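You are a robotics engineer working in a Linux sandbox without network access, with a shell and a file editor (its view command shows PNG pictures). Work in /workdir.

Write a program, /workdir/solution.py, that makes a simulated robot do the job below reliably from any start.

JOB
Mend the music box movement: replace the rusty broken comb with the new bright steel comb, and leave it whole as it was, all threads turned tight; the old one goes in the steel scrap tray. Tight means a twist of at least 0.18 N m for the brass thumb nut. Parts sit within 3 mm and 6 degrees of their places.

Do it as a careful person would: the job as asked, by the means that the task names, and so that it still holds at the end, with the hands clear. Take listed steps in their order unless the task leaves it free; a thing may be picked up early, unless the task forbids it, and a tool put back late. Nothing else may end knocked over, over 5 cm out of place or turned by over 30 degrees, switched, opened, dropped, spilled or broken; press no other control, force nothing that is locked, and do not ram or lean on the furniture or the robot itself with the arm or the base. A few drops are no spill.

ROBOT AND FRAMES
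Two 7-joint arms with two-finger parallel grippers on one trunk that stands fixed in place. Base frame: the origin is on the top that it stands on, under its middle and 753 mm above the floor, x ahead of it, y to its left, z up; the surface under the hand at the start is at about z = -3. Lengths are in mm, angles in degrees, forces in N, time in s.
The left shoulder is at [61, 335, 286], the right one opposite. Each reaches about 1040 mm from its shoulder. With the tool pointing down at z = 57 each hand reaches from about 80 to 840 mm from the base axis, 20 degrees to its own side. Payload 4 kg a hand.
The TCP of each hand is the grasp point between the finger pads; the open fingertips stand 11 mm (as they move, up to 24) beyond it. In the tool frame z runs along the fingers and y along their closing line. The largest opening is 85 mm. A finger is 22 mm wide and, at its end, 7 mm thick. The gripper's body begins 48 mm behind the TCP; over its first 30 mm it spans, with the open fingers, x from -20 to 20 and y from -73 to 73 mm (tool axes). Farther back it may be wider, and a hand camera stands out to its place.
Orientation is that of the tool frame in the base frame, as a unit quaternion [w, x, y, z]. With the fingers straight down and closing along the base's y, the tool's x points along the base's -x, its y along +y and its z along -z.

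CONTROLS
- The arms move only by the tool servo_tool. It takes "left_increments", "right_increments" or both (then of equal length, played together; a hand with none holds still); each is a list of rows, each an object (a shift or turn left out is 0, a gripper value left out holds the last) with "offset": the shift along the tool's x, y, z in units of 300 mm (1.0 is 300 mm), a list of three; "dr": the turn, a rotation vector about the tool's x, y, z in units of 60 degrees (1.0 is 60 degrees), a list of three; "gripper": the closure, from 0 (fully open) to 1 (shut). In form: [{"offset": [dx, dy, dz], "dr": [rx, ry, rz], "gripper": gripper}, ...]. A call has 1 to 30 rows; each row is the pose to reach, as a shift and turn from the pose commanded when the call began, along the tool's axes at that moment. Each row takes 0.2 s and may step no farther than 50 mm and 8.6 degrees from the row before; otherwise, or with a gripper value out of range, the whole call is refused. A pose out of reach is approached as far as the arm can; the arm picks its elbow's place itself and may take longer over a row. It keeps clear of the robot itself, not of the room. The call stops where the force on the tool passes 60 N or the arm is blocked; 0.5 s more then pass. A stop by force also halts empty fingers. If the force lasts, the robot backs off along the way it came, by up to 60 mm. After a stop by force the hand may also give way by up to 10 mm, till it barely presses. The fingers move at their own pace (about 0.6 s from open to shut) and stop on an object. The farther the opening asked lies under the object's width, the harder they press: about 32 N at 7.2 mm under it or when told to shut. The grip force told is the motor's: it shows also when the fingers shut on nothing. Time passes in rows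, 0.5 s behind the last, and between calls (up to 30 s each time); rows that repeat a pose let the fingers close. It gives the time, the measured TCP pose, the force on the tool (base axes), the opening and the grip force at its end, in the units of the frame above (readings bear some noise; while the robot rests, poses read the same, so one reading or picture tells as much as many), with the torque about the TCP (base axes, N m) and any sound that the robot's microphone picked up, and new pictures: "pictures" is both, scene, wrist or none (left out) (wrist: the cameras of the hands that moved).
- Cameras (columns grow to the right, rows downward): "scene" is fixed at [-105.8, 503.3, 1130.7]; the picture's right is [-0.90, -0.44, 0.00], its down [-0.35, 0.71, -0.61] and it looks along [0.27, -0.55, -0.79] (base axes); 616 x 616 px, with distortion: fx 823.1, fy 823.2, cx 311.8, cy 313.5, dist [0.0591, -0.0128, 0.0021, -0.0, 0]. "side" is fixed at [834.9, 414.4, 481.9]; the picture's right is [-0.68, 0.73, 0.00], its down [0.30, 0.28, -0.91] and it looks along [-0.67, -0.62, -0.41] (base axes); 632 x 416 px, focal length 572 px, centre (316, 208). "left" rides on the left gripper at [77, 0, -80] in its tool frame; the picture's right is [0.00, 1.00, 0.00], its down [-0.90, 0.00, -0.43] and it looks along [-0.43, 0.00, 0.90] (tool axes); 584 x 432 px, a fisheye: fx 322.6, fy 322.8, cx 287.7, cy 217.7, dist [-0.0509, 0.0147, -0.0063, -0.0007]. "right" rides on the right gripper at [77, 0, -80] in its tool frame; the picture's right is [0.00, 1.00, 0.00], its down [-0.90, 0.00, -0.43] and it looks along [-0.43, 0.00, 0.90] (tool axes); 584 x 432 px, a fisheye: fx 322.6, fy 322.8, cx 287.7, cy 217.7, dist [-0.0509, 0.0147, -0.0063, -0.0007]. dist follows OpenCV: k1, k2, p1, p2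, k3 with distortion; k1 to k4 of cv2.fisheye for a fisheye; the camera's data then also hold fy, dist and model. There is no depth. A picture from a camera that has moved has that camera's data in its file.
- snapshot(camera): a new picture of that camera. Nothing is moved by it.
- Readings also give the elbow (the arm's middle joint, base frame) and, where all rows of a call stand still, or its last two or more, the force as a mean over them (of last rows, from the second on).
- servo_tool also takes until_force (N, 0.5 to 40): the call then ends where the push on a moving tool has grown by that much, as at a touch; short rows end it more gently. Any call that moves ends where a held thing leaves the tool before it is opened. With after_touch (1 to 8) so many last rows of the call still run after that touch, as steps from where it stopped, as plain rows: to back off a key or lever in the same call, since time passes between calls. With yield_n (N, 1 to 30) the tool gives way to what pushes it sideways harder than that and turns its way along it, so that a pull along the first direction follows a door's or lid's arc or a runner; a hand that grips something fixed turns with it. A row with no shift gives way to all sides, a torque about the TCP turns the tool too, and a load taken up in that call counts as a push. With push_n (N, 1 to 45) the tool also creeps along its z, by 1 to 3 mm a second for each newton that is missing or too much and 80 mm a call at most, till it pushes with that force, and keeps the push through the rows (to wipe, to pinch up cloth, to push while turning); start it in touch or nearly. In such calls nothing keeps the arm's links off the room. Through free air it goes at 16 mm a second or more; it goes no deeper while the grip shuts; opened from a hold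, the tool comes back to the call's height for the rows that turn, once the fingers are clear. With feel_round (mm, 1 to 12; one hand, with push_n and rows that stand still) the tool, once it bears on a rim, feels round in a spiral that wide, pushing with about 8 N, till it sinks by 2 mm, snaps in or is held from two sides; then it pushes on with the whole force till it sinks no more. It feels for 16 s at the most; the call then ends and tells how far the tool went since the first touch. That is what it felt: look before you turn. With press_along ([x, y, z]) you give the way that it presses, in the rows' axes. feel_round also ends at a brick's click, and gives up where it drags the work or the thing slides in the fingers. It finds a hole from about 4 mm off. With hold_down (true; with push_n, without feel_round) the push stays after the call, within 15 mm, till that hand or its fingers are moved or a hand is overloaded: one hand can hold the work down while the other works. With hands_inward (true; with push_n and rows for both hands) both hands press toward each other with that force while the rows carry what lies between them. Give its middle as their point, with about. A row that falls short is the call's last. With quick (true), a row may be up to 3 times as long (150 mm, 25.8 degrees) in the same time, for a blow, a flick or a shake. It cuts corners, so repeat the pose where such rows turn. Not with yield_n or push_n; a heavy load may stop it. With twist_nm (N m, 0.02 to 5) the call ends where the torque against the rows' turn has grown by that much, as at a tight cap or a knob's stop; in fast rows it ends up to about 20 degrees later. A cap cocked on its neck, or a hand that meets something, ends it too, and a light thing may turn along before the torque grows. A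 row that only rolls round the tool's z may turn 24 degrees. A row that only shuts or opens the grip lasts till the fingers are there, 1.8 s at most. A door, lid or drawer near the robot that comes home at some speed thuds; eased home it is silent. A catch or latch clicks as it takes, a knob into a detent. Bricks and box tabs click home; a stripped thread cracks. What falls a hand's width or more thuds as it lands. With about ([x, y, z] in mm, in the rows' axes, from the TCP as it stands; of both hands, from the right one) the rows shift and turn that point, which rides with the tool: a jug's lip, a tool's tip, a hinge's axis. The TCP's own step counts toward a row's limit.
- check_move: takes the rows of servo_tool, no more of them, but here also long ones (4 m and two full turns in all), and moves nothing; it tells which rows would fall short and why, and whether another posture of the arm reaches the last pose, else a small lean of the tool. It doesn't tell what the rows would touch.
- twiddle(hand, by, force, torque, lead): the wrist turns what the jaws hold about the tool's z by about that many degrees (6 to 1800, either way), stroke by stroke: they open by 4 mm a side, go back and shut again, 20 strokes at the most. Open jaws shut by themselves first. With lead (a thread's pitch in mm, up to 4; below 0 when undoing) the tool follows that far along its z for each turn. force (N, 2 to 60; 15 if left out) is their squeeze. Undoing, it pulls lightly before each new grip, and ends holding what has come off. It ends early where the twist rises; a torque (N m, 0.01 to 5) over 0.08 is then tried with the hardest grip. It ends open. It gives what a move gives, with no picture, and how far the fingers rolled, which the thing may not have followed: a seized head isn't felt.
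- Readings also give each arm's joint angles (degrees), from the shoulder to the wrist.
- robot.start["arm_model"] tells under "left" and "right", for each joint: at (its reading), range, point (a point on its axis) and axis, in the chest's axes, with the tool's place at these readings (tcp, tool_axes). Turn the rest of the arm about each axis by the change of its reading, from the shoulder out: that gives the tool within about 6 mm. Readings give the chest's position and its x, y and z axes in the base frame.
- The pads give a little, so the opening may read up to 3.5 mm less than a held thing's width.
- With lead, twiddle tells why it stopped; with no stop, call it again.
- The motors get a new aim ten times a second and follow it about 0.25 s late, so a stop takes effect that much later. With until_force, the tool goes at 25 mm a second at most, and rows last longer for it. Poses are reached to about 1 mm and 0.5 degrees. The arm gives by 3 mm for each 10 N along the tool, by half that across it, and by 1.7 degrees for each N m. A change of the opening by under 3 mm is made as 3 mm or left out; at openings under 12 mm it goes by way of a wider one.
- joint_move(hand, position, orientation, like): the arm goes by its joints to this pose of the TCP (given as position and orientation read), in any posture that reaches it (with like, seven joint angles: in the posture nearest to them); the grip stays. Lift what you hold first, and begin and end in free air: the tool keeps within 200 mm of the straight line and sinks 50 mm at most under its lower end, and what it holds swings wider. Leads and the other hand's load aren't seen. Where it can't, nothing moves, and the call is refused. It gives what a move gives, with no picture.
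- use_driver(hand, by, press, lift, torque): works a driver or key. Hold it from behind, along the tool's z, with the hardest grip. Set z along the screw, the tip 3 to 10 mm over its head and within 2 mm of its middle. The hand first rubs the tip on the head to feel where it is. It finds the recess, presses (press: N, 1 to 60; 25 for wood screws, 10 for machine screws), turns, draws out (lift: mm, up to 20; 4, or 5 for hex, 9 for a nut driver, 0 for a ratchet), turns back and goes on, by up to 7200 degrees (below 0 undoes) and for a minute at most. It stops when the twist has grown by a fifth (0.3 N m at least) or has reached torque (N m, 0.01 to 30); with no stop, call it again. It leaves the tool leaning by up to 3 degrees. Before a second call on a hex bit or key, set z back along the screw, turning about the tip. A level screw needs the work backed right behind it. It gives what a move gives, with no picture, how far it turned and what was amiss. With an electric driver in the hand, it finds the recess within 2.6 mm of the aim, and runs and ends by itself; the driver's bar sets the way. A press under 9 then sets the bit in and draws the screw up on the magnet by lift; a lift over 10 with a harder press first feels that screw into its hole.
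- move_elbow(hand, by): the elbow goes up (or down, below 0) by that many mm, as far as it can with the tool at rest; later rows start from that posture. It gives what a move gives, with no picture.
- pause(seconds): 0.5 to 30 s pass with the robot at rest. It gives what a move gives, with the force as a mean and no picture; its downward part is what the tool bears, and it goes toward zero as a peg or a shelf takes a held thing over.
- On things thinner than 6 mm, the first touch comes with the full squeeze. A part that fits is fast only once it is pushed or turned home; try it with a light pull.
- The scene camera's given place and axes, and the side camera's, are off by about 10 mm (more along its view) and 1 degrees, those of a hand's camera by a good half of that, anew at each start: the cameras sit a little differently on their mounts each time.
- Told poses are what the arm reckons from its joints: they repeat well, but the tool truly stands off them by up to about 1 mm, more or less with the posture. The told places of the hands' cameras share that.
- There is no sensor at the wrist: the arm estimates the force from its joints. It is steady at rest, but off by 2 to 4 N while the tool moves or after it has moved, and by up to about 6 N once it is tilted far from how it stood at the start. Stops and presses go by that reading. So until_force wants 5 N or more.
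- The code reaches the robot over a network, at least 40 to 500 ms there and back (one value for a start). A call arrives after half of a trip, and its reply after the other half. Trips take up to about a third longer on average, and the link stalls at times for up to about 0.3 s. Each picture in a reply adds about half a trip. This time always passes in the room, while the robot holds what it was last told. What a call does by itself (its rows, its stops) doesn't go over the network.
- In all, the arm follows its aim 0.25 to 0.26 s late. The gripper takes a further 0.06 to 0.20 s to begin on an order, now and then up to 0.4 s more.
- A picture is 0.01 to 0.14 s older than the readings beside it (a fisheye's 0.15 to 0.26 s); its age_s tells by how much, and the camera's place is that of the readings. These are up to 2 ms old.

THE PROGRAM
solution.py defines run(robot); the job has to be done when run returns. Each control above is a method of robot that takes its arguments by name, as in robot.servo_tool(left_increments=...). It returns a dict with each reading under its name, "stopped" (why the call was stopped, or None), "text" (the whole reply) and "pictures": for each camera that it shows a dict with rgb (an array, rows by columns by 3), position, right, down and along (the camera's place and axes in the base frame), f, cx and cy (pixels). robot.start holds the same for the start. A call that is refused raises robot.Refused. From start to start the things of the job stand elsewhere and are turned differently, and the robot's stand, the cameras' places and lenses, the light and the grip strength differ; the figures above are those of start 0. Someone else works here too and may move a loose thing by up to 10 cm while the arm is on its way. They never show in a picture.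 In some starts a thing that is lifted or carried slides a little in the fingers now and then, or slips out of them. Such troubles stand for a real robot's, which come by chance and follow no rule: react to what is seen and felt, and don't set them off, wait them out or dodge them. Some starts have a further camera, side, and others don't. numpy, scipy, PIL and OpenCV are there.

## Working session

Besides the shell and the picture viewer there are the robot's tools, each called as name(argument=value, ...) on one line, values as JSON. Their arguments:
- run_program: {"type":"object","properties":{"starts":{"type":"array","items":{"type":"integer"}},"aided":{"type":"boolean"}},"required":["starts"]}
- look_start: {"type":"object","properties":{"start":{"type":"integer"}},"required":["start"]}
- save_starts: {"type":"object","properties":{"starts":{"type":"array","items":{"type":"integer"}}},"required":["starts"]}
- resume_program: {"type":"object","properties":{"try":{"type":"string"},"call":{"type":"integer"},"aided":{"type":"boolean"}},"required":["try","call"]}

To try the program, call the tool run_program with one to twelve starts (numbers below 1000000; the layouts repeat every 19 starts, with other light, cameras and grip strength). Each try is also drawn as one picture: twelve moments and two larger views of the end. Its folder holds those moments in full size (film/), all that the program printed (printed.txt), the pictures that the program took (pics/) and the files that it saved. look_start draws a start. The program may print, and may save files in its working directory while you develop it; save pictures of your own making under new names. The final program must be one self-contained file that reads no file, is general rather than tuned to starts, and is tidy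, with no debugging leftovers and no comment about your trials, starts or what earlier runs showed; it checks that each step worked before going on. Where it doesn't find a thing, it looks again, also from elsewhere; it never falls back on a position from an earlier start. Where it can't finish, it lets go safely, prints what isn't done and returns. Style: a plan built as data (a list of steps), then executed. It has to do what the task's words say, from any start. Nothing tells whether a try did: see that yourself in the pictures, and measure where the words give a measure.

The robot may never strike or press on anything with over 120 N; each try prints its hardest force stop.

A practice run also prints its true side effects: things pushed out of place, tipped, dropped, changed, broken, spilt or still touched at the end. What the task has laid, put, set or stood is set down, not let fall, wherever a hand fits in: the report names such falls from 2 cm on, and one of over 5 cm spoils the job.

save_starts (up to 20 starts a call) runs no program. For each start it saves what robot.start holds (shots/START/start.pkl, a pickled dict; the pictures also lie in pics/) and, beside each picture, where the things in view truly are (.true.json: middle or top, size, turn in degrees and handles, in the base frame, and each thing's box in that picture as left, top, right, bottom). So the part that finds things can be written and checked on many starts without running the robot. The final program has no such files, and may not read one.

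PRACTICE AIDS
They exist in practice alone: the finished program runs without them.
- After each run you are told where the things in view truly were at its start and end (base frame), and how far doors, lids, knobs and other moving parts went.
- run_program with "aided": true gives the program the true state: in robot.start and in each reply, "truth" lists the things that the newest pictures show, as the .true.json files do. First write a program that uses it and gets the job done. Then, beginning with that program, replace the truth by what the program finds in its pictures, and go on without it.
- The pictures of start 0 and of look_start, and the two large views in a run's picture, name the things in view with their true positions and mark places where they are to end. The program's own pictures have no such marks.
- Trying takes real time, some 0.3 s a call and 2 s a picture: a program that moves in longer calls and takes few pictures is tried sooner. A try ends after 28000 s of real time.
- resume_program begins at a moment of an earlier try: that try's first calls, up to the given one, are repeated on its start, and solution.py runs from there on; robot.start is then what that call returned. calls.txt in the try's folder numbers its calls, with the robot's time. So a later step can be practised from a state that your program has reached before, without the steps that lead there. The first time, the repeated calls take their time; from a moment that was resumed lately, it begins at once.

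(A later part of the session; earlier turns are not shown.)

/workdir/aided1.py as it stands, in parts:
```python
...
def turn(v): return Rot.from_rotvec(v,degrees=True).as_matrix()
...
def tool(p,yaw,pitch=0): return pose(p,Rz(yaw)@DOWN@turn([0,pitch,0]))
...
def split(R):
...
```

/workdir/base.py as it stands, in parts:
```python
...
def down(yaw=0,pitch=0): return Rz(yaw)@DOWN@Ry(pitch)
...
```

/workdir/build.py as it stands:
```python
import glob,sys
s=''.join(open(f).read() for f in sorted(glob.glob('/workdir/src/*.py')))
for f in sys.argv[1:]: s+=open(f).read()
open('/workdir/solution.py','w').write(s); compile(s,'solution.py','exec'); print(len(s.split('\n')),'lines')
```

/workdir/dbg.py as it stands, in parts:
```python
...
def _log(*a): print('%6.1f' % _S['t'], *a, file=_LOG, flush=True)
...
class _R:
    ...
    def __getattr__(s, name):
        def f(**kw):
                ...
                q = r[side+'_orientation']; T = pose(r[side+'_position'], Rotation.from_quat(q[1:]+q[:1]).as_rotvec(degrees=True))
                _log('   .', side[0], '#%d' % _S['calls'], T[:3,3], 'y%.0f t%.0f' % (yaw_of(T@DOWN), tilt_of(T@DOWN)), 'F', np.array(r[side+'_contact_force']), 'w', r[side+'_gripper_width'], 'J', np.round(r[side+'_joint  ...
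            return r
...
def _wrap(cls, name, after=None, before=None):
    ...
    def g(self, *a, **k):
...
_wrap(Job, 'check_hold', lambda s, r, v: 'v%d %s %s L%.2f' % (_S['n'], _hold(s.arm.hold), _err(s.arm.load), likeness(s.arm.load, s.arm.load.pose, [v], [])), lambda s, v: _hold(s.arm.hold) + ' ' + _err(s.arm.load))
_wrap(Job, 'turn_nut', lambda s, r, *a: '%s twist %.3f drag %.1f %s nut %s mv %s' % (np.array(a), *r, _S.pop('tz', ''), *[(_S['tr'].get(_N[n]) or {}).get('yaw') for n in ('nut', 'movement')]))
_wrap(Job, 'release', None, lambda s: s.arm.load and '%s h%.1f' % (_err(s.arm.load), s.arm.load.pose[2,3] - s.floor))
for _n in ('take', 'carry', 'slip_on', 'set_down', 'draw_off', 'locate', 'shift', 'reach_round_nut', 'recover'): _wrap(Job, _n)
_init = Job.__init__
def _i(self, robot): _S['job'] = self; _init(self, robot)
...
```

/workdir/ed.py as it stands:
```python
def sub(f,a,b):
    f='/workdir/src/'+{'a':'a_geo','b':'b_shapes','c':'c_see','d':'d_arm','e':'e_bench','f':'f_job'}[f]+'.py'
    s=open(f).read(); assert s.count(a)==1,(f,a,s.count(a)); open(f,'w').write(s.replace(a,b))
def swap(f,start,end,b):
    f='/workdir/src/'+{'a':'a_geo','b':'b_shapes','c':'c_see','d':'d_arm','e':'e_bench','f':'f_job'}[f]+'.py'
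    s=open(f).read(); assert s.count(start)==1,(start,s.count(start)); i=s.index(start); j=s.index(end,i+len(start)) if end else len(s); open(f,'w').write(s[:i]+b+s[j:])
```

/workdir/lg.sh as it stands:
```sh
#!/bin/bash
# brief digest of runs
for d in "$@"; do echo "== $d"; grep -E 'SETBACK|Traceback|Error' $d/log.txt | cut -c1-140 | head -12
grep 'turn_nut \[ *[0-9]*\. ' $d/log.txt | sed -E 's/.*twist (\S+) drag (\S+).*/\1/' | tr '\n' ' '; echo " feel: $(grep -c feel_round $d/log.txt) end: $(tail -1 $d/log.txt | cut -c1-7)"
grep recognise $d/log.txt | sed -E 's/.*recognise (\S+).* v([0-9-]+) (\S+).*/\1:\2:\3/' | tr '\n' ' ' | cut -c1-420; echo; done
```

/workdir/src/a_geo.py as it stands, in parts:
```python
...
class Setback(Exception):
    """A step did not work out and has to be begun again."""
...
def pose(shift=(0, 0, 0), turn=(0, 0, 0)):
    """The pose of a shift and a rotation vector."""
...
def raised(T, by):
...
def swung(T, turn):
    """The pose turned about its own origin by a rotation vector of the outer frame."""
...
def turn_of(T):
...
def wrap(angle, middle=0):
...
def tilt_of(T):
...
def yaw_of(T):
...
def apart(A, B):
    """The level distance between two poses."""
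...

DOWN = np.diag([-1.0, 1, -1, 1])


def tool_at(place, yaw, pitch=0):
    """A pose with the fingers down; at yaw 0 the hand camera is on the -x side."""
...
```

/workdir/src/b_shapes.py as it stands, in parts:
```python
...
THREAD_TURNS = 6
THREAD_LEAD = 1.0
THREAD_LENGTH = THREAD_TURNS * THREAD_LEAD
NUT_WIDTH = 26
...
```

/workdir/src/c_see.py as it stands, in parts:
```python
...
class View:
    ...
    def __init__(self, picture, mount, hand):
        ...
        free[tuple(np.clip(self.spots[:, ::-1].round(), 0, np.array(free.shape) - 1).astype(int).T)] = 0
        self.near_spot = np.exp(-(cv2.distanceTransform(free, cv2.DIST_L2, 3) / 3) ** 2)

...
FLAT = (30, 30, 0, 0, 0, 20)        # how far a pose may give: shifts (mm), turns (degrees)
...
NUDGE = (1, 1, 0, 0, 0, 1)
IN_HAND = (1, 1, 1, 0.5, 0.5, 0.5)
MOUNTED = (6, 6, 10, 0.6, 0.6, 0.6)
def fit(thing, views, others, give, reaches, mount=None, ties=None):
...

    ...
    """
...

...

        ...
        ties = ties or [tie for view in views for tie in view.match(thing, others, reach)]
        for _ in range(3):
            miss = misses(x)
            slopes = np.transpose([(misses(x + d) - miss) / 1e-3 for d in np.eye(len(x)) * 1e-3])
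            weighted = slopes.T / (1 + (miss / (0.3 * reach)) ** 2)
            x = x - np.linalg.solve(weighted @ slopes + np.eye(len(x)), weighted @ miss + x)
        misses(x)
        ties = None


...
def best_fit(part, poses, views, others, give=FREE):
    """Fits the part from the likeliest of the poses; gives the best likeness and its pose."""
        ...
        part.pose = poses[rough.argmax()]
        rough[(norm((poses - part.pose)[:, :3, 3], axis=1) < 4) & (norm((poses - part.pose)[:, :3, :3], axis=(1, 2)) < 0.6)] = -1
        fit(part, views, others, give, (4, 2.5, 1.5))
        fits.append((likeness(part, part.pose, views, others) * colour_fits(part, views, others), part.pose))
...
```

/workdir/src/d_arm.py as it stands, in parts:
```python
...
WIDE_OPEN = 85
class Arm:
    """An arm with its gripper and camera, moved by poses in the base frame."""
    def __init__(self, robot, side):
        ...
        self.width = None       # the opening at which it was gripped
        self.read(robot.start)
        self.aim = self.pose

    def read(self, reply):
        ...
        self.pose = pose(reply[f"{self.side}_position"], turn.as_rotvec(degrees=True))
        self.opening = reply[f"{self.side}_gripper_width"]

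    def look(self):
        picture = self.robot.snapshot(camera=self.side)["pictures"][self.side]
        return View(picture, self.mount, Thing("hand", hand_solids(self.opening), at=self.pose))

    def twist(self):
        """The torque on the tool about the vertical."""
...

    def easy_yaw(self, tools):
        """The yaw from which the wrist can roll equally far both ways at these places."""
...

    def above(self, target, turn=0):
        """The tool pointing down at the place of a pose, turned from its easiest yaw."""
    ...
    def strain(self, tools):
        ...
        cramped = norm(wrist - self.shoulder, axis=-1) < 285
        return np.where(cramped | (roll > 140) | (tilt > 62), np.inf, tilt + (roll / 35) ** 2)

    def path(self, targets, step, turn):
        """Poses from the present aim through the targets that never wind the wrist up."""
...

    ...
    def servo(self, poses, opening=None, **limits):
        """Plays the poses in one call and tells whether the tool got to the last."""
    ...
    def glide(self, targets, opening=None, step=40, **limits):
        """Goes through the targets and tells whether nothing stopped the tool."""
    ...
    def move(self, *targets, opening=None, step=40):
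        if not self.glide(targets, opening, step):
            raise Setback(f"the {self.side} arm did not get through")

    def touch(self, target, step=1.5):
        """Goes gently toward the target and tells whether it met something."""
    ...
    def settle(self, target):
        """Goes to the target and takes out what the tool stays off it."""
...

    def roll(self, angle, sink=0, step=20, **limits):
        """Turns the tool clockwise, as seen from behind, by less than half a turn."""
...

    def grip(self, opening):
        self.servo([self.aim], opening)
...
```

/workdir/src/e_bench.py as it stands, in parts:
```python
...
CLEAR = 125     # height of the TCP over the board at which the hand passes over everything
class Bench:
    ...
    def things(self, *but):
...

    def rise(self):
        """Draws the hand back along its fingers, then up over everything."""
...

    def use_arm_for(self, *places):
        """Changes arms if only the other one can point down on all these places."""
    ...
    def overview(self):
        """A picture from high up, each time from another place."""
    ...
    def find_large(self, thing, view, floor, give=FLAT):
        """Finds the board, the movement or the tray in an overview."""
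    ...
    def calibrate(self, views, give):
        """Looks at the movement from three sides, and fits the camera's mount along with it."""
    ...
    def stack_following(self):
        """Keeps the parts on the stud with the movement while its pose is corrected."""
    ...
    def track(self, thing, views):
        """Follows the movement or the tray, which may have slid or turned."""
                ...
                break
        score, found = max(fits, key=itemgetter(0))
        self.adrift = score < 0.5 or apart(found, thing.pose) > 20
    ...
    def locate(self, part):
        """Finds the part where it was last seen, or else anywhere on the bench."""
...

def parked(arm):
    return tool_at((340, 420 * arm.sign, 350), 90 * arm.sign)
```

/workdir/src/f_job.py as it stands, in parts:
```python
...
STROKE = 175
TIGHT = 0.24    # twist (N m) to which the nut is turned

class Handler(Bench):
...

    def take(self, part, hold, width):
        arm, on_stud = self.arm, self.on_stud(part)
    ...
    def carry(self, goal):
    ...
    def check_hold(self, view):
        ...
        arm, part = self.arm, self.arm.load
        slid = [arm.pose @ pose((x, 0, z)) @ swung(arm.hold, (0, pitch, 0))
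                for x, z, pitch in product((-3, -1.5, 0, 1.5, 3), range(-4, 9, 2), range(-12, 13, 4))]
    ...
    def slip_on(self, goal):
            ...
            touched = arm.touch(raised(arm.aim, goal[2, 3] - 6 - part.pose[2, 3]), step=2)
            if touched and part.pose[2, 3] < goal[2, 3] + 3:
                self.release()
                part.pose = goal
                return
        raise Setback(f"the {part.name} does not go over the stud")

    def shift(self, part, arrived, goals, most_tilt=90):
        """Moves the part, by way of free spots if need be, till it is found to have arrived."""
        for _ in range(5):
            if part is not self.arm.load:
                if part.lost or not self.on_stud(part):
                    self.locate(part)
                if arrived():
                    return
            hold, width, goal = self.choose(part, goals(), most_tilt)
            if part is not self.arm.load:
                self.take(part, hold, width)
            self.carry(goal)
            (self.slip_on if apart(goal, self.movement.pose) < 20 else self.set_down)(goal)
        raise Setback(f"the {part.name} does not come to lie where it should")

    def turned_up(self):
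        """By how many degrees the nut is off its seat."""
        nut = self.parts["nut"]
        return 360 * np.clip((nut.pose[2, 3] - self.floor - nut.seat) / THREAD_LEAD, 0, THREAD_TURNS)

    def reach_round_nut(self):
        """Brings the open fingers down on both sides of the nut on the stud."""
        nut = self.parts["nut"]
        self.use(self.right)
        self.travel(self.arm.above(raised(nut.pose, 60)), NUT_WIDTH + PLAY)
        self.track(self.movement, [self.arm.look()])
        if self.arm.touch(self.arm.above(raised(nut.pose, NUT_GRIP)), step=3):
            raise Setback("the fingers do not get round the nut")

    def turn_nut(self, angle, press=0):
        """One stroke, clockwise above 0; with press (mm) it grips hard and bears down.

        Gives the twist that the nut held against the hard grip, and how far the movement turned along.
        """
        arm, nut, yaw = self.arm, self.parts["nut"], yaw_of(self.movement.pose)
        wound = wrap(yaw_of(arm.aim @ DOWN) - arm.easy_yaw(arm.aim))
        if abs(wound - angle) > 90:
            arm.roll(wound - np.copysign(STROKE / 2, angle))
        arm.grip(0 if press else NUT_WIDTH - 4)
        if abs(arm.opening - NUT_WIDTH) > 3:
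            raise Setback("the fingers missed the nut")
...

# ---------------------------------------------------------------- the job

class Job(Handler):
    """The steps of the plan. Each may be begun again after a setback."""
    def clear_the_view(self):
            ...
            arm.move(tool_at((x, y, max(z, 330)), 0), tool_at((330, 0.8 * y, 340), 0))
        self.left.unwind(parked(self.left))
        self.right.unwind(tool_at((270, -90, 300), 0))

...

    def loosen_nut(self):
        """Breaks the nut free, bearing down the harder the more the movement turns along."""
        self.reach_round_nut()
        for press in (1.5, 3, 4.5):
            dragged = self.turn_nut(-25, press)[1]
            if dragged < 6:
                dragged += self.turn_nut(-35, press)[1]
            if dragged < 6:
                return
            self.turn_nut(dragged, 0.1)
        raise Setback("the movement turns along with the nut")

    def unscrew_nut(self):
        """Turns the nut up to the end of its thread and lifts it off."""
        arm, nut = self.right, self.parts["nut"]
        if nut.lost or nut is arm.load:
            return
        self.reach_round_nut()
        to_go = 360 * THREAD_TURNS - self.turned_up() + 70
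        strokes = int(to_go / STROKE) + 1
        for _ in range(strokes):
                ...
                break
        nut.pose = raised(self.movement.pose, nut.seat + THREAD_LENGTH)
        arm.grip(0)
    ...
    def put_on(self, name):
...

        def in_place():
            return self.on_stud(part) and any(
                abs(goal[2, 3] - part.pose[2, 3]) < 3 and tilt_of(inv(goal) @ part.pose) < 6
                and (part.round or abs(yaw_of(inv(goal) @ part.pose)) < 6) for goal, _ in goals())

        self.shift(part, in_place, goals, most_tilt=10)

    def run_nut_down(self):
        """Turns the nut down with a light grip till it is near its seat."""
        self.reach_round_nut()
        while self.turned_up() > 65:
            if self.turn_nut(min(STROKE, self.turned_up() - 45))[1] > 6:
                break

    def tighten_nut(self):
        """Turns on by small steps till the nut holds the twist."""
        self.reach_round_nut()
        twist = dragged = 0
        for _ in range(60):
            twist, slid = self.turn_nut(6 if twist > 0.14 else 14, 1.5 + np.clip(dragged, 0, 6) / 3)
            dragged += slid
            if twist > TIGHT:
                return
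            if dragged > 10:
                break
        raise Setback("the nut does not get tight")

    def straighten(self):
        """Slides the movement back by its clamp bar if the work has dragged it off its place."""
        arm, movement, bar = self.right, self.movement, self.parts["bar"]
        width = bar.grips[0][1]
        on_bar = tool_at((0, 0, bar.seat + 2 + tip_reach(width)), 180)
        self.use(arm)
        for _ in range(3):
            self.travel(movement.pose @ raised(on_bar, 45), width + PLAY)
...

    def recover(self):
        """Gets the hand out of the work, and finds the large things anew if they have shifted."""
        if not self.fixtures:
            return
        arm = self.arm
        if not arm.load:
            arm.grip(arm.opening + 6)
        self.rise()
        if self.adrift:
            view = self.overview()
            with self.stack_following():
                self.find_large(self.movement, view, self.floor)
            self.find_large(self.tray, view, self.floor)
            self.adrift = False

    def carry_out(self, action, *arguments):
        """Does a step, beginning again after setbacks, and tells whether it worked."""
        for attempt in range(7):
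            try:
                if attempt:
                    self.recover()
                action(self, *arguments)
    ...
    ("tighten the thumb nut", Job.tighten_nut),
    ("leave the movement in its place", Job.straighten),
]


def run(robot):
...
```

```bash
cd /workdir && cp -r src v/src_013 && python - <<'E'
from ed import *
sub('c',"np.exp(-(cv2.distanceTransform(free, cv2.DIST_L2, 3) / 3) ** 2)","np.exp(-(cv2.distanceTransform(free, cv2.DIST_L2, 3).clip(0, 20) / 3) ** 2)")
sub('c',"IN_HAND = (1, 1, 1, 0.5, 0.5, 0.5)","IN_HAND = (0.1, 0.1, 0.3, 0.1, 0.1, 0.1)")
sub('c',"""        rough[(norm((poses - part.pose)[:, :3, 3], axis=1) < 4) & (norm((poses - part.pose)[:, :3, :3], axis=(1, 2)) < 0.6)] = -1
""","""        rough[(norm((poses - part.pose)[:, :3, 3], axis=1) < 4) & (askew(poses, part.pose) < 24)] = -1
""")
sub('a','''

DOWN = np.diag''','''

def askew(A, B):
    """The angle between two poses."""
    cos = ((A[..., :3, :3] * B[..., :3, :3]).sum((-2, -1)) - 1) / 2
    return np.degrees(np.arccos(np.clip(cos, -1, 1)))


DOWN = np.diag''')

# ---- arm
sub('d','''        self.read(robot.start)
''','''        self.balked = []        # poses that it failed to get to
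        self.idle_twists = []   # what the torque has read with nothing gripped
        self.read(robot.start)
''')
sub('d','''        self.opening = reply[f"{self.side}_gripper_width"]
''','''        self.opening = reply[f"{self.side}_gripper_width"]
        torque = reply[f"{self.side}_ft_torque"][2]
        if reply[f"{self.side}_grip_force"] < 5:
            self.idle_twists.append(torque)
        self.twist = torque - np.median(self.idle_twists[-15:])
''')
swap('d','    def twist(self):','    def easy_yaw','')
sub('d','''        return np.where(cramped | (roll > 140) | (tilt > 62), np.inf, tilt + (roll / 35) ** 2)
''','''        balks = sum((apart(tools, T) < 40) & (askew(tools, T) < 12) for T in self.balked)
        barred = cramped | (roll > 140) | (tilt > 62) | (balks > 1)
        return np.where(barred, np.inf, tilt + (roll / 35) ** 2 + 100 * balks)
''')
sub('d','''        if not self.glide(targets, opening, step):
''','''        if not self.glide(targets, opening, step):
            self.balked.append(targets[-1])
''')
swap('d','    def roll(self','    def grip','''    def roll(self, angle, lead=0, step=20, **limits):
        """Screws the tool clockwise by less than half a turn, and tells how far it got."""
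        start, angles = self.pose, np.linspace(0, angle, int(abs(angle) / step) + 2)[1:]
        self.servo([self.aim @ pose((0, 0, lead * a / 360), (0, 0, a)) for a in angles], **limits)
        return wrap(yaw_of(inv(start) @ self.pose), angle)

''')
sub('d','''    def path(self''','''    def way_out(self):
        """Poses that lead from over the bench to where the hand waits, out of the other's way."""
        stops = ((280, 100, 250, 90), (340, 420, 350, 90), (210, 620, 350, 160))
        return [tool_at((x, y * self.sign, z), yaw * self.sign) for x, y, z, yaw in stops]

    def path(self''')

# ---- bench
swap('e','    def rise(self):','    def use_arm_for','''    def over(self, tool):
        return raised(tool, max(self.floor + CLEAR - tool[2, 3], 0))

    def rise(self):
        """Draws the hand back along its fingers and up over everything, or else up and upright."""
        arm, back = self.arm, self.arm.aim @ pose((0, 0, -15))
        if arm.aim[2, 3] < self.floor + CLEAR - 3 and not arm.glide([back, self.over(back)], step=20):
            upright = tool_at(arm.aim[:3, 3] + (0, 10 * arm.sign, 0), yaw_of(arm.aim @ DOWN))
            arm.move(self.over(upright), step=20)

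    def travel(self, target, opening=WIDE_OPEN):
        self.rise()
        self.arm.move(self.over(target), target, opening=opening)

    def park(self):
        self.rise()
        self.arm.move(*self.arm.way_out())

    def unwind(self):
        self.arm.unwind(self.movement.pose @ tool_at((30, 0, 220), 90 * self.arm.sign))

    def use(self, arm):
        """Brings this arm over the bench in place of the other."""
        if arm is not self.arm:
            self.park()
            self.arm = arm
            arm.move(*arm.way_out()[1::-1], opening=WIDE_OPEN)
            self.unwind()
        if not arm.calibrated:
            self.calibrate([], FLAT)

''')
swap('e','\n\ndef parked(arm)',None,'')

# ---- handling
sub('f','''TIGHT = 0.24    # twist (N m) to which the nut is turned''','''TIGHT = 0.3     # twist (N m) to which the nut is turned''')
swap('f','    def take(self','        short = ','''    def keep_in_sight(self, part):
        """Sees that the part is still where the hand is going, and corrects its pose."""
        view = self.arm.look()
        if self.on_stud(part):
            self.track(self.movement, [view])
            return
        score, found = best_fit(part, [part.pose], [view], self.things(part), NUDGE)
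        if score < 0.35:
            part.lost = True
            raise Setback(f"the {part.name} is not where it was")
        part.pose = found

    def take(self, part, hold, width):
        arm, on_stud = self.arm, self.on_stud(part)
        self.travel(part.pose @ inv(hold) @ pose((0, 0, -30)), width + PLAY)
        self.keep_in_sight(part)
        arm.settle(part.pose @ inv(hold) @ pose((0, 0, -18)))
        self.keep_in_sight(part)
        target = part.pose @ inv(hold)
        arm.touch(target, step=3)
''')
swap('f','        slid = [arm.pose','        score, found','''        slid = [arm.pose @ pose((0, 0, z)) @ swung(arm.hold, (0, pitch, 0))
                for z, pitch in product(range(-6, 9), range(-12, 13, 6))]
''')
sub('f','''            if touched and part.pose[2, 3] < goal[2, 3] + 3:
                self.release()
                part.pose = goal
''','''            self.check_hold(arm.look())
            if touched and part.pose[2, 3] < goal[2, 3] + 3:
                self.release()
                part.pose = goal
''')
swap('f','    def shift(self','\n\n# ---------------------------------------------------------------- the job','''    def shift(self, part, arrived, goals, most_tilt=90):
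        """Moves the part, by way of free spots if need be, till it is seen to have arrived."""
        for moves in range(5):
            if part is not self.arm.load:
                if moves or part.lost or not self.on_stud(part):
                    self.locate(part)
                if arrived():
                    return
            hold, width, goal = self.choose(part, goals(), most_tilt)
            if part is not self.arm.load:
                self.take(part, hold, width)
            self.carry(goal)
            (self.slip_on if apart(goal, self.movement.pose) < 20 else self.set_down)(goal)
        raise Setback(f"the {part.name} does not come to lie where it should")

    def turned_up(self):
        """By how many degrees the nut is off its seat."""
        nut = self.parts["nut"]
        return 360 * (nut.pose[2, 3] - self.floor - nut.seat) / THREAD_LEAD

    def reach_round_nut(self):
        """Brings the open fingers down on both sides of the nut on the stud."""
        nut = self.parts["nut"]
        self.use(self.right)
        self.travel(self.arm.above(raised(nut.pose, 60)), NUT_WIDTH + PLAY)
        self.keep_in_sight(nut)
        if self.arm.touch(self.arm.above(raised(nut.pose, NUT_GRIP)), step=3):
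            raise Setback("the fingers do not get round the nut")

    def stroke(self, turn, angle, press=0):
        """Grips the nut and turns it, clockwise above 0; with press (mm) it grips hard and bears down.

        Gives what the turn gives, and how far the movement turned along.
        """
        arm, nut, yaw = self.arm, self.parts["nut"], yaw_of(self.movement.pose)
        wound = wrap(yaw_of(arm.aim @ DOWN) - arm.easy_yaw(arm.aim))
        if abs(wound - angle) > 90:
            arm.roll(wound - np.copysign(STROKE / 2, angle))
        arm.grip(0 if press else NUT_WIDTH - 3)
        if abs(arm.opening - NUT_WIDTH) > 2.5:
            raise Setback("the fingers missed the nut")
        if press:
            arm.move(raised(arm.aim, -press))
        start = arm.pose
        outcome = turn(angle)
        rolled = wrap(yaw_of(inv(start) @ arm.pose), angle)
        arm.grip(NUT_WIDTH + PLAY)
        if press:
            arm.move(raised(arm.aim, press))
        self.keep_in_sight(nut)
        dragged = wrap(yaw - yaw_of(self.movement.pose))
        nut.pose = raised(nut.pose, THREAD_LEAD * (dragged - rolled) / 360)
        return outcome, np.sign(angle) * dragged

    def spin(self, angle):
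        """A quick turn that ends where the nut resists."""
        return self.arm.roll(angle, THREAD_LEAD, step=12, twist_nm=0.4)

    def ease(self, angle):
        return self.arm.roll(angle, THREAD_LEAD, step=3)

    def wring(self, angle):
        """Turns on by small steps and tells whether the nut has come tight.

        That shows in the wrist's torque, or in the nut's corners forcing the hard grip apart.
        """
        arm, twists, narrowest = self.arm, [], self.arm.opening
        for _ in range(angle // 7):
            self.ease(7)
            twists.append(arm.twist)
            narrowest = min(narrowest, arm.opening)
            if sum(twists[-3:]) / 3 > TIGHT or arm.opening > narrowest + 0.8:
                return True
        return False

    def spin_nut_to(self, turned_up):
        """Spins the nut till it is so many degrees off its seat, or will go no farther."""
        stops = 0
        while stops < 3 and abs(self.turned_up() - turned_up) > 15:
            to_go = self.turned_up() - turned_up
            angle = to_go / np.ceil(abs(to_go) / STROKE)
            rolled, dragged = self.stroke(self.spin, angle)
            stops = 3 if dragged > 6 else (stops + 1) * (rolled / angle < 0.5)
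''')
sub('f',"self.left.unwind(parked(self.left))\n","self.left.unwind(self.left.way_out()[1])\n        self.left.move(self.left.way_out()[2])\n")
swap('f','    def loosen_nut','        nut.pose = raised(self.movement.pose, nut.seat + THREAD_LENGTH)','''    def loosen_nut(self):
        """Breaks the nut free, bearing down the harder the more the movement turns along."""
        self.reach_round_nut()
        for press in (1.5, 3, 4.5):
            dragged = self.stroke(self.ease, -25, press)[1]
            if dragged < 6:
                dragged += self.stroke(self.ease, -35, press)[1]
            if dragged < 6:
                return
            self.stroke(self.ease, dragged)
        raise Setback("the movement turns along with the nut")

    def unscrew_nut(self):
        """Turns the nut up to the end of its thread and lifts it off."""
        arm, nut = self.right, self.parts["nut"]
        if nut.lost or nut is arm.load:
            return
        self.reach_round_nut()
        self.spin_nut_to(360 * THREAD_TURNS + 80)
''')
swap('f','        def in_place():','    def straighten','''        def in_place():
            goal = min((goal for goal, _ in goals()), key=lambda goal: askew(goal, part.pose))
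            off = tilt_of(part.pose) / 2 if part.round else askew(goal, part.pose)
            if self.on_stud(part) and part.pose[2, 3] < goal[2, 3] + 3 and off < 6:
                part.pose = goal
            return part.pose is goal

        self.shift(part, in_place, goals, most_tilt=10)

    def run_nut_down(self):
        self.reach_round_nut()
        self.spin_nut_to(30)

    def tighten_nut(self):
        """Turns on till the nut is tight, bearing down the harder the more the movement turns along."""
        self.reach_round_nut()
        dragged = 0
        for _ in range(20):
            tight, slid = self.stroke(self.wring, 63, 1.5 + np.clip(dragged, 0, 9) / 3)
            dragged += slid
            if tight:
                return
            if dragged > 15:
                self.straighten()
                break
        raise Setback("the nut does not get tight")

    def see_seated(self, name):
        part = self.parts[name]
        self.locate(part)
        if not self.on_stud(part) or part.pose[2, 3] > self.floor + part.seat + 3:
            raise Setback(f"the {name} is not on its seat")

''')
swap('f','    def recover(self):','    def carry_out','''    def recover(self):
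        """Gets the hand out of the work, and finds the large things anew if they have shifted."""
        if not self.fixtures:
            return
        arm, before = self.arm, self.movement.pose
        if not arm.load:
            arm.grip(arm.opening + 6)
        self.rise()
        if arm.balked and not arm.load:
            arm.glide([arm.way_out()[0]])
            self.unwind()
        if self.adrift:
            view = self.overview()
            with self.stack_following():
                self.find_large(self.movement, view, self.floor)
            self.find_large(self.tray, view, self.floor)
            self.adrift = False
            if apart(before, self.movement.pose) > 25:
                self.home = self.movement.pose

''')
sub('f','''    ("leave the movement in its place", Job.straighten),
''','''    ("leave the movement in its place", Job.straighten),
    ("see that the thumb nut is down", Job.see_seated, "nut"),
    ("see that the old comb is still in the tray", Job.scrap, "old comb"),
''')
s=open('dbg.py').read()
s=s.replace("""_wrap(Job, 'turn_nut', lambda s, r, *a: '%s twist %.3f drag %.1f %s nut %s mv %s' % (np.array(a), *r, _S.pop('tz', ''), *[""","""_wrap(Job, 'stroke', lambda s, r, f, *a: '%s %s out %.0f drag %.1f up %.0f nut %s mv %s' % (f.__name__, np.array(a), *r, s.turned_up(), *[""")
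s=s.replace("""'w', r[side+'_gripper_width'], 'J'""","""'Tz', r[side+'_ft_torque'][2], 'w', r[side+'_gripper_width'], 'g%.0f' % r[side+'_grip_force'], 'J'""")
s=s.replace("_init = Job.__init__","""_mv = Arm.move
def _m(self, *t, **k):
    _mv(self, *t, **k)
    if k.get('step') == 10: _log('settle miss', (self.pose - t[-1])[:3, 3])
Arm.move = _m
_init = Job.__init__""").replace("('take', ","('keep_in_sight', 'take', ")
open('dbg.py','w').write(s)
open('lg.sh','w').write(r'''#!/bin/bash
for d in "$@"; do echo "== $d"; grep -E 'SETBACK|Traceback|Error' $d/log.txt | cut -c1-140 | head -10
echo "spins $(grep -c 'stroke spin' $d/log.txt) twiststops $(grep -c 'torque grew' $d/log.txt) wring $(grep -c 'stroke wring' $d/log.txt) $(grep 'stroke wring' $d/log.txt | tail -1 | sed -E 's/.*(out .*) \(.*/\1/') feel $(grep -c feel_round $d/log.txt) reach $(grep -c 'out of reach' $d/log.txt) end $(tail -1 $d/log.txt | cut -c1-7)"
grep recognise $d/log.txt | sed -E 's/.*recognise (\S+).* v([0-9-]+) (\S+).*/\1:\2:\3/' | tr '\n' ' ' | cut -c1-520; echo; done
''')
E
grep -n "parked" src/*.py; python build.py dbg.py
```

```text
1463 lines
```

run_program(starts=[3,7,5,13], aided=true)

```text
start 3: the program ran to its end; ended at 720 s after 432 calls; force stops 0; side effects: none; picture: runs/016_start3/film.png
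truly, at the start (base frame, mm): music box movement middle [273.0, -13.0, 39.0], turned -95.0 degrees; bright steel comb middle [194.0, 235.0, 8.0], turned -15.0 degrees; black clamp bar middle [243.0, -10.0, 57.0], turned -95.0 degrees; brass thumb nut middle [243.0, -10.0, 69.0], turned -95.0 degrees; rusty broken comb middle [256.0, -11.0, 48.0], turned -95.0 degrees; steel scrap tray top [235.0, -200.0, 6.0], turned -95.0 degrees; music box movement leaflet middle [492.0, 24.0, 127.0], turned -94.0 degrees; yellow model bakery middle [655.0, -210.0, 64.0], turned 85.0 degrees; blue model chapel middle [645.0, -323.0, 76.0], turned 85.0 degrees; red model lodge middle [685.0, 113.0, 66.0], turned 85.0 degrees; green model mill middle [695.0, 225.0, 69.0], turned 85.0 degrees; red project board middle [273.0, -13.0, -2.0], turned -95.0 degrees; black light hub middle [670.0, -49.0, 28.0], turned 85.0 degrees; steel scrap tray middle [235.0, -200.0, 11.0], turned -95.0 degrees; white plug middle [749.0, -261.0, 9.0], turned 85.0 degrees
truly, at the end (base frame, mm): music box movement middle [272.0, -13.0, 39.0], turned -95.0 degrees; bright steel comb middle [256.0, -11.0, 47.0], turned -96.0 degrees; black clamp bar middle [242.0, -11.0, 57.0], turned -95.0 degrees; brass thumb nut middle [242.0, -10.0, 69.0], turned -136.0 degrees; rusty broken comb middle [235.0, -201.0, 12.0], turned 174.0 degrees; steel scrap tray top [236.0, -200.0, 6.0], turned -95.0 degrees
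Setback: the right arm did not get through
Setback: the right arm did not get through
The comb is replaced and the nut is tight.

start 7: the program ran to its end; ended at 741 s after 438 calls; force stops 0; side effects: none; picture: runs/016_start7/film.png
truly, at the start (base frame, mm): music box movement middle [218.0, -5.0, 38.0], turned -105.0 degrees; bright steel comb middle [151.0, 171.0, 4.0], turned -170.0 degrees; black clamp bar middle [189.0, 2.0, 57.0], turned -105.0 degrees; brass thumb nut middle [189.0, 2.0, 69.0], turned -105.0 degrees; rusty broken comb middle [202.0, -1.0, 47.0], turned -105.0 degrees; steel scrap tray top [150.0, -184.0, 5.0], turned -105.0 degrees; music box movement leaflet middle [430.0, -69.0, 126.0], turned -104.0 degrees; yellow model bakery middle [563.0, -263.0, 63.0], turned 75.0 degrees; red model lodge middle [645.0, 51.0, 66.0], turned 75.0 degrees; black light hub middle [604.0, -106.0, 27.0], turned 75.0 degrees; green model mill middle [673.0, 160.0, 68.0], turned 75.0 degrees; blue model chapel middle [535.0, -372.0, 75.0], turned 75.0 degrees; red project board middle [218.0, -5.0, -3.0], turned -105.0 degrees; brown project board middle [706.0, -132.0, 12.0], turned 75.0 degrees; steel scrap tray middle [150.0, -184.0, 10.0], turned -105.0 degrees
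truly, at the end (base frame, mm): music box movement middle [217.0, -6.0, 38.0], turned -106.0 degrees; bright steel comb middle [202.0, -2.0, 47.0], turned -106.0 degrees; black clamp bar middle [188.0, 1.0, 57.0], turned -106.0 degrees; brass thumb nut middle [188.0, 2.0, 69.0], turned -172.0 degrees; rusty broken comb middle [152.0, -186.0, 11.0], turned 166.0 degrees; steel scrap tray top [151.0, -184.0, 5.0], turned -105.0 degrees
The comb is replaced and the nut is tight.

start 5: the program ran to its end; ended at 809 s after 398 calls; force stops 0; side effects: none; picture: runs/016_start5/film.png
truly, at the start (base frame, mm): music box movement middle [299.0, -1.0, 36.0], turned -91.0 degrees; bright steel comb middle [203.0, 188.0, 5.0], turned -19.0 degrees; black clamp bar middle [269.0, -1.0, 55.0], turned -91.0 degrees; brass thumb nut middle [269.0, -1.0, 67.0], turned -91.0 degrees; rusty broken comb middle [283.0, -1.0, 45.0], turned -91.0 degrees; steel scrap tray top [275.0, -191.0, 3.0], turned -91.0 degrees; music box movement leaflet middle [524.0, 13.0, 124.0], turned -91.0 degrees; blue model chapel middle [693.0, -284.0, 73.0], turned 89.0 degrees; yellow model bakery middle [695.0, -171.0, 61.0], turned 89.0 degrees; red model lodge middle [701.0, 153.0, 64.0], turned 89.0 degrees; steel scrap tray middle [275.0, -191.0, 8.0], turned -91.0 degrees; red project board middle [299.0, -1.0, -5.0], turned -91.0 degrees; green model mill middle [704.0, 266.0, 66.0], turned 89.0 degrees
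truly, at the end (base frame, mm): music box movement middle [299.0, -3.0, 36.0], turned -91.0 degrees; bright steel comb middle [283.0, -3.0, 45.0], turned -91.0 degrees; black clamp bar middle [269.0, -3.0, 55.0], turned -91.0 degrees; brass thumb nut middle [269.0, -3.0, 67.0], turned -135.0 degrees; rusty broken comb middle [276.0, -191.0, 9.0], turned 179.0 degrees; steel scrap tray top [276.0, -191.0, 3.0], turned -91.0 degrees
The comb is replaced and the nut is tight.

start 13: the program ran to its end; ended at 873 s after 413 calls; force stops 0; side effects: none; picture: runs/016_start13/film.png
truly, at the start (base frame, mm): music box movement middle [260.0, -16.0, 43.0], turned -91.0 degrees; bright steel comb middle [162.0, 196.0, 11.0], turned -139.0 degrees; black clamp bar middle [230.0, -15.0, 61.0], turned -91.0 degrees; brass thumb nut middle [230.0, -15.0, 73.0], turned -91.0 degrees; rusty broken comb middle [244.0, -15.0, 51.0], turned -91.0 degrees; steel scrap tray top [237.0, -205.0, 10.0], turned -91.0 degrees; music box movement leaflet middle [479.0, -19.0, 130.0], turned -91.0 degrees; yellow model bakery middle [656.0, -185.0, 67.0], turned 89.0 degrees; blue model chapel middle [654.0, -298.0, 79.0], turned 89.0 degrees; red model lodge middle [662.0, 139.0, 70.0], turned 89.0 degrees; green model mill middle [664.0, 252.0, 72.0], turned 89.0 degrees; black light hub middle [659.0, -23.0, 32.0], turned 89.0 degrees; red project board middle [260.0, -16.0, 2.0], turned -91.0 degrees; white plug middle [753.0, -229.0, 13.0], turned 89.0 degrees; steel scrap tray middle [237.0, -205.0, 15.0], turned -91.0 degrees; brown project board middle [764.0, -24.0, 17.0], turned 89.0 degrees
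truly, at the end (base frame, mm): music box movement middle [260.0, -17.0, 43.0], turned -91.0 degrees; bright steel comb middle [244.0, -16.0, 51.0], turned -91.0 degrees; black clamp bar middle [231.0, -16.0, 61.0], turned -91.0 degrees; brass thumb nut middle [230.0, -16.0, 73.0], turned -128.0 degrees; rusty broken comb middle [238.0, -206.0, 15.0], turned 179.0 degrees; steel scrap tray top [237.0, -205.0, 10.0], turned -91.0 degrees
The comb is replaced and the nut is tight.
```

```bash
cd /workdir && ./lg.sh runs/016_*; grep -B2 -A1 SETBACK runs/016_start3/log.txt | cut -c1-270
```

```text
== runs/016_start13
spins 26 twiststops 0 wring 3 out 1 drag 0.3 up -129 nut -128.0 mv -91.0 feel 0 reach 0 end  872.3 
new:1-4:0.82 new:5-6:0.76 nut:26-27:0.86 bar:32-33:0.87 old:43-44:0.71 new:45-46:0.78 new:49-50:0.78 new:55-56:0.84 bar:57-58:0.88 bar:63-64:0.69 nut:65-66:0.87 nut:71-72:0.71 nut:92-93:0.62 nut:92-94:0.63 old:95-96:0.74 

== runs/016_start3
 349.4 SETBACK in take the right arm did not get through
 363.9 SETBACK in take the right arm did not get through
spins 26 twiststops 0 wring 2 out 1 drag -0.0 up -52 nut -136.0 mv -95.0 feel 2 reach 2 end  720.2 
new:1-4:0.00 new:5-6:0.74 new:7-8:0.74 nut:28-29:0.85 bar:34-35:0.86 old:45-46:0.66 new:47-48:0.75 new:49-50:0.74 new:51-52:0.75 new:55-56:0.72 new:62-63:0.81 bar:64-65:0.80 bar:71-72:0.68 nut:73-74:0.83 nut:79-80:0.71 nut:99-100:0.61 nut:99-101:0.63 old:102-103:0.63 old:102-104:0.58 old:102-105:0.65 

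== runs/016_start5
spins 26 twiststops 0 wring 2 out 1 drag -0.1 up -87 nut -135.0 mv -91.0 feel 0 reach 0 end  808.9 
new:1-4:0.73 new:5-6:0.67 nut:26-27:0.84 bar:32-33:0.87 old:43-44:0.73 new:45-46:0.69 new:51-52:0.82 bar:53-54:0.02 bar:53-55:0.86 bar:56-57:0.87 bar:62-63:0.73 nut:64-65:0.85 nut:70-71:0.71 nut:90-91:0.57 nut:90-92:0.59 old:93-94:0.70 

== runs/016_start7
spins 26 twiststops 0 wring 3 out 1 drag 0.1 up -136 nut -172.0 mv -106.0 feel 1 reach 0 end  741.4 
new:1-4:0.80 new:5-6:0.77 nut:26-27:0.85 bar:32-33:0.86 old:43-44:0.73 new:45-46:0.00 new:45-47:0.00 new:45-48:0.47 new:45-49:0.64 new:50-51:0.62 new:50-52:0.60 new:53-54:0.80 new:57-58:0.78 new:63-64:0.79 bar:65-66:0.87 bar:72-73:0.72 nut:74-75:0.85 nut:80-81:0.71 nut:101-102:0.66 old:103-104:0.72 

 346.7    . r #192 [193.3 221.6 127.5] y-163 t0 F [-0.2 -1.3 -1.3] Tz -0.05 w 84.9 g0 J [ 71  44 -10  75   8  61 -65] 
 349.4    . r #193 [177.8 218.2 126.9] y-108 t15 F [ 1.  -1.5  0. ] Tz -0.02 w 63.9 g0 J [ 78  45 -15  77  29  64 -31] right hand out of reach, approached as far as the arm can: row 10 (row 10: the arm would meet the other arm; short by 1.0 mm and 5.0 degrees)
 349.4 SETBACK in take the right arm did not get through
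 350.5    . r #194 [178.  218.2 127.1] y-108 t15 F [ 1.1 -1.7 -0.2] Tz -0.02 w 69.9 g0 J [ 78  45 -15  77  29  64 -31] 
--
 361.3    . r #202 [194.3 221.8 128.4] y-163 t0 F [ 1.6 -0.7 -0.1] Tz -0.05 w 84.9 g0 J [ 71  44 -10  75   8  61 -65] 
 363.9    . r #203 [179.8 224.1 127.8] y-108 t16 F [ 1.6 -0.7 -1.3] Tz -0.09 w 63.9 g0 J [ 78  46 -16  76  30  65 -32] right hand out of reach, approached as far as the arm can: row 10 (row 10: the arm would meet the other arm; short by 1.0 mm and 5.0 degrees)
 363.9 SETBACK in take the right arm did not get through
 364.9    . r #204 [179.9 224.  127.7] y-109 t16 F [ 1.7 -0.7 -1.3] Tz -0.09 w 69.9 g0 J [ 78  46 -16  76  30  65 -32] 
```

```bash
cd /workdir && for s in 3 7 5 13; do echo "-- $s"; sed -n '/==== tighten_nut/,/==== straighten/p' runs/016_start$s/log.txt | grep -E 'Tz|stroke' | sed -E 's/.*Tz (\S+) w (\S+) (g\S+).*/\1,\2/; s/.*stroke wring.*(drag.*) \(.*/[\1]/' | tr '\n' ' '; echo; grep -m1 'w 2[56].. g[2-5]' runs/016_start$s/log.txt | sed -E 's/.* (g\S+) J.*/\1/'; grep 'stroke' runs/016_start$s/log.txt | sed -E 's/.*nut (\S+)\.0 mv (\S+)\.0.*/\1 \2/' | python -c "
import sys
p=0;t=0;o=[]
for l in sys.stdin:
    a,b=map(float,l.split()); d=(a-b-p+180)%360-180; p=a-b; o.append(int(d))
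print(o)"; done
```

```text
-- 3
-0.02,38.4 -0.07,38.4 -0.06,38.4 -0.06,26.4 -0.05,26.4 0.06,26.4 0.06,26.4 0.05,26.4 0.05,26.4 0.05,26.4 0.05,26.4 0.09,26.4 0.18,26.4 0.41,26.4 -0.04,38.4 -0.06,38.4 [drag 0.1 up -32 nut -125.0 mv -95.0] -0.01,38.4 0.0,25.2 -0.08,25.2 0.23,25.2 0.56,25.2 0.45,26.1 -0.12,38.1 -0.13,38.1 [drag -0.0 up -52 nut -136.0 mv -95.0] 
g34
[25, 35, 173, 170, 167, 158, 169, 167, 159, 168, 167, 160, 168, 168, 158, 125, -163, -162, -164, -163, -168, -164, -163, -168, -164, -150, -164, -152, -62, -11]
-- 7
-0.07,37.8 0.19,37.8 0.07,37.8 0.09,26.9 0.1,26.9 0.16,26.9 -0.07,26.9 0.12,26.9 0.13,26.9 0.07,26.9 0.19,26.9 0.09,26.9 0.16,26.9 0.24,26.9 0.14,38.2 0.08,38.2 [drag 0.1 up -33 nut -100.0 mv -105.0] -0.04,38.2 0.04,26.9 0.04,26.9 0.0,26.9 -0.05,26.9 0.1,26.9 0.06,26.9 0.19,26.9 0.2,26.9 0.18,26.9 0.37,26.9 0.31,26.9 0.11,37.4 0.05,37.4 [drag 0.0 up -96 nut -161.0 mv -106.0] 0.02,26.9 0.1,26.9 0.19,26.9 0.14,26.5 -0.11,25.7 0.25,25.0 0.57,25.4 0.64,25.4 0.07,38.2 0.01,38.2 [drag 0.1 up -136 nut -172.0 mv -106.0] 
g40
[17, 35, 154, -180, 172, 167, 156, 172, 168, 155, 171, 167, 157, 168, 166, 111, -150, -165, -150, -165, -150, -164, -151, -165, -151, -164, -150, -164, -62, -60, -11]
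-- 5
-0.2,38.4 0.02,38.4 -0.08,38.4 -0.08,26.9 -0.07,26.9 0.04,26.9 0.01,26.9 -0.1,26.9 -0.03,26.9 0.05,26.9 0.05,26.9 0.07,26.9 0.03,26.9 -0.04,26.9 -0.06,38.4 -0.04,38.4 [drag 0.0 up -32 nut -83.0 mv -91.0] -0.22,38.4 -0.22,24.8 -0.24,24.8 -0.14,24.8 -0.04,24.8 0.06,24.8 0.05,24.8 -0.04,24.8 0.1,24.8 0.21,25.3 0.36,25.3 -0.1,38.0 -0.08,38.0 [drag -0.1 up -87 nut -135.0 mv -91.0] 
g41
[25, 35, 168, 170, 167, 156, 169, 167, 159, 168, 167, 160, 168, 167, 160, 126, -163, -164, -164, -150, -164, -152, -164, -151, -164, -151, -164, -151, -62, -52]
-- 13
-0.27,38.1 0.01,38.1 0.09,38.1 0.05,26.7 0.02,26.7 0.01,26.7 0.15,26.7 0.04,26.7 0.03,26.7 0.11,26.7 -0.08,26.7 0.11,26.5 0.07,26.5 0.01,26.5 -0.03,38.3 0.0,38.3 [drag 0.2 up -33 nut -62.0 mv -91.0] 0.02,38.3 -0.1,26.7 -0.1,26.7 -0.1,26.7 -0.03,26.7 -0.04,26.7 0.09,26.7 0.1,26.7 0.15,26.7 0.15,26.7 0.39,26.7 0.12,26.7 -0.07,38.1 -0.06,38.1 [drag -0.3 up -95 nut -117.0 mv -91.0] -0.06,26.7 -0.06,26.7 0.04,26.7 -0.09,25.9 0.14,24.8 0.58,25.1 0.41,25.1 -0.12,38.3 -0.09,38.3 [drag 0.3 up -129 nut -128.0 mv -91.0] 
g35
[25, 36, 170, 169, 167, 158, 169, 167, 159, 169, 166, 160, 168, 167, 159, 133, -153, -164, -150, -165, -150, -164, -151, -165, -150, -165, -151, -164, -61, -55, -11]
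```

```bash
cd /workdir && grep -h 'settle miss' runs/016_*/log.txt | python -c "
import sys,re,numpy as np
L=[(float(l.split()[0]),np.array(re.findall(r'-?\d+\.\d*',l.split('miss')[1]),float)) for l in sys.stdin]
G=[];p=-9
for t,m in L:
    if abs(t-p)>1.6: G.append([])
    G[-1].append(np.hypot(*m[:2])); p=t
for k in range(3): v=[g[k] for g in G if len(g)>k]; print(k,len(v),np.mean(v).round(2),np.max(v).round(2))
print('final',np.mean([g[-1] for g in G]).round(2),np.max([g[-1] for g in G]).round(2))
"; python - <<'E'
from ed import *
sub('f',"360 * THREAD_TURNS + 80","360 * THREAD_TURNS + 100")
sub('d','''        for _ in range(3):
            self.move(target, step=10)
            if apart(self.pose, target) < 0.35:
                return
            self.aim = self.pose
''','''        for share in (0.8, 0.5, 0.3, 0):
            self.move(target, step=10)
            if apart(self.pose, target) < 0.4:
                return
            miss = inv(target) @ self.pose
            self.aim = target @ pose(share * miss[:3, 3], share * turn_of(miss))
''')
E
python build.py dbg.py
```

```text
0 35 0.71 2.31
1 28 0.56 0.94
2 20 0.69 1.2
final 0.5 1.2
1464 lines
```

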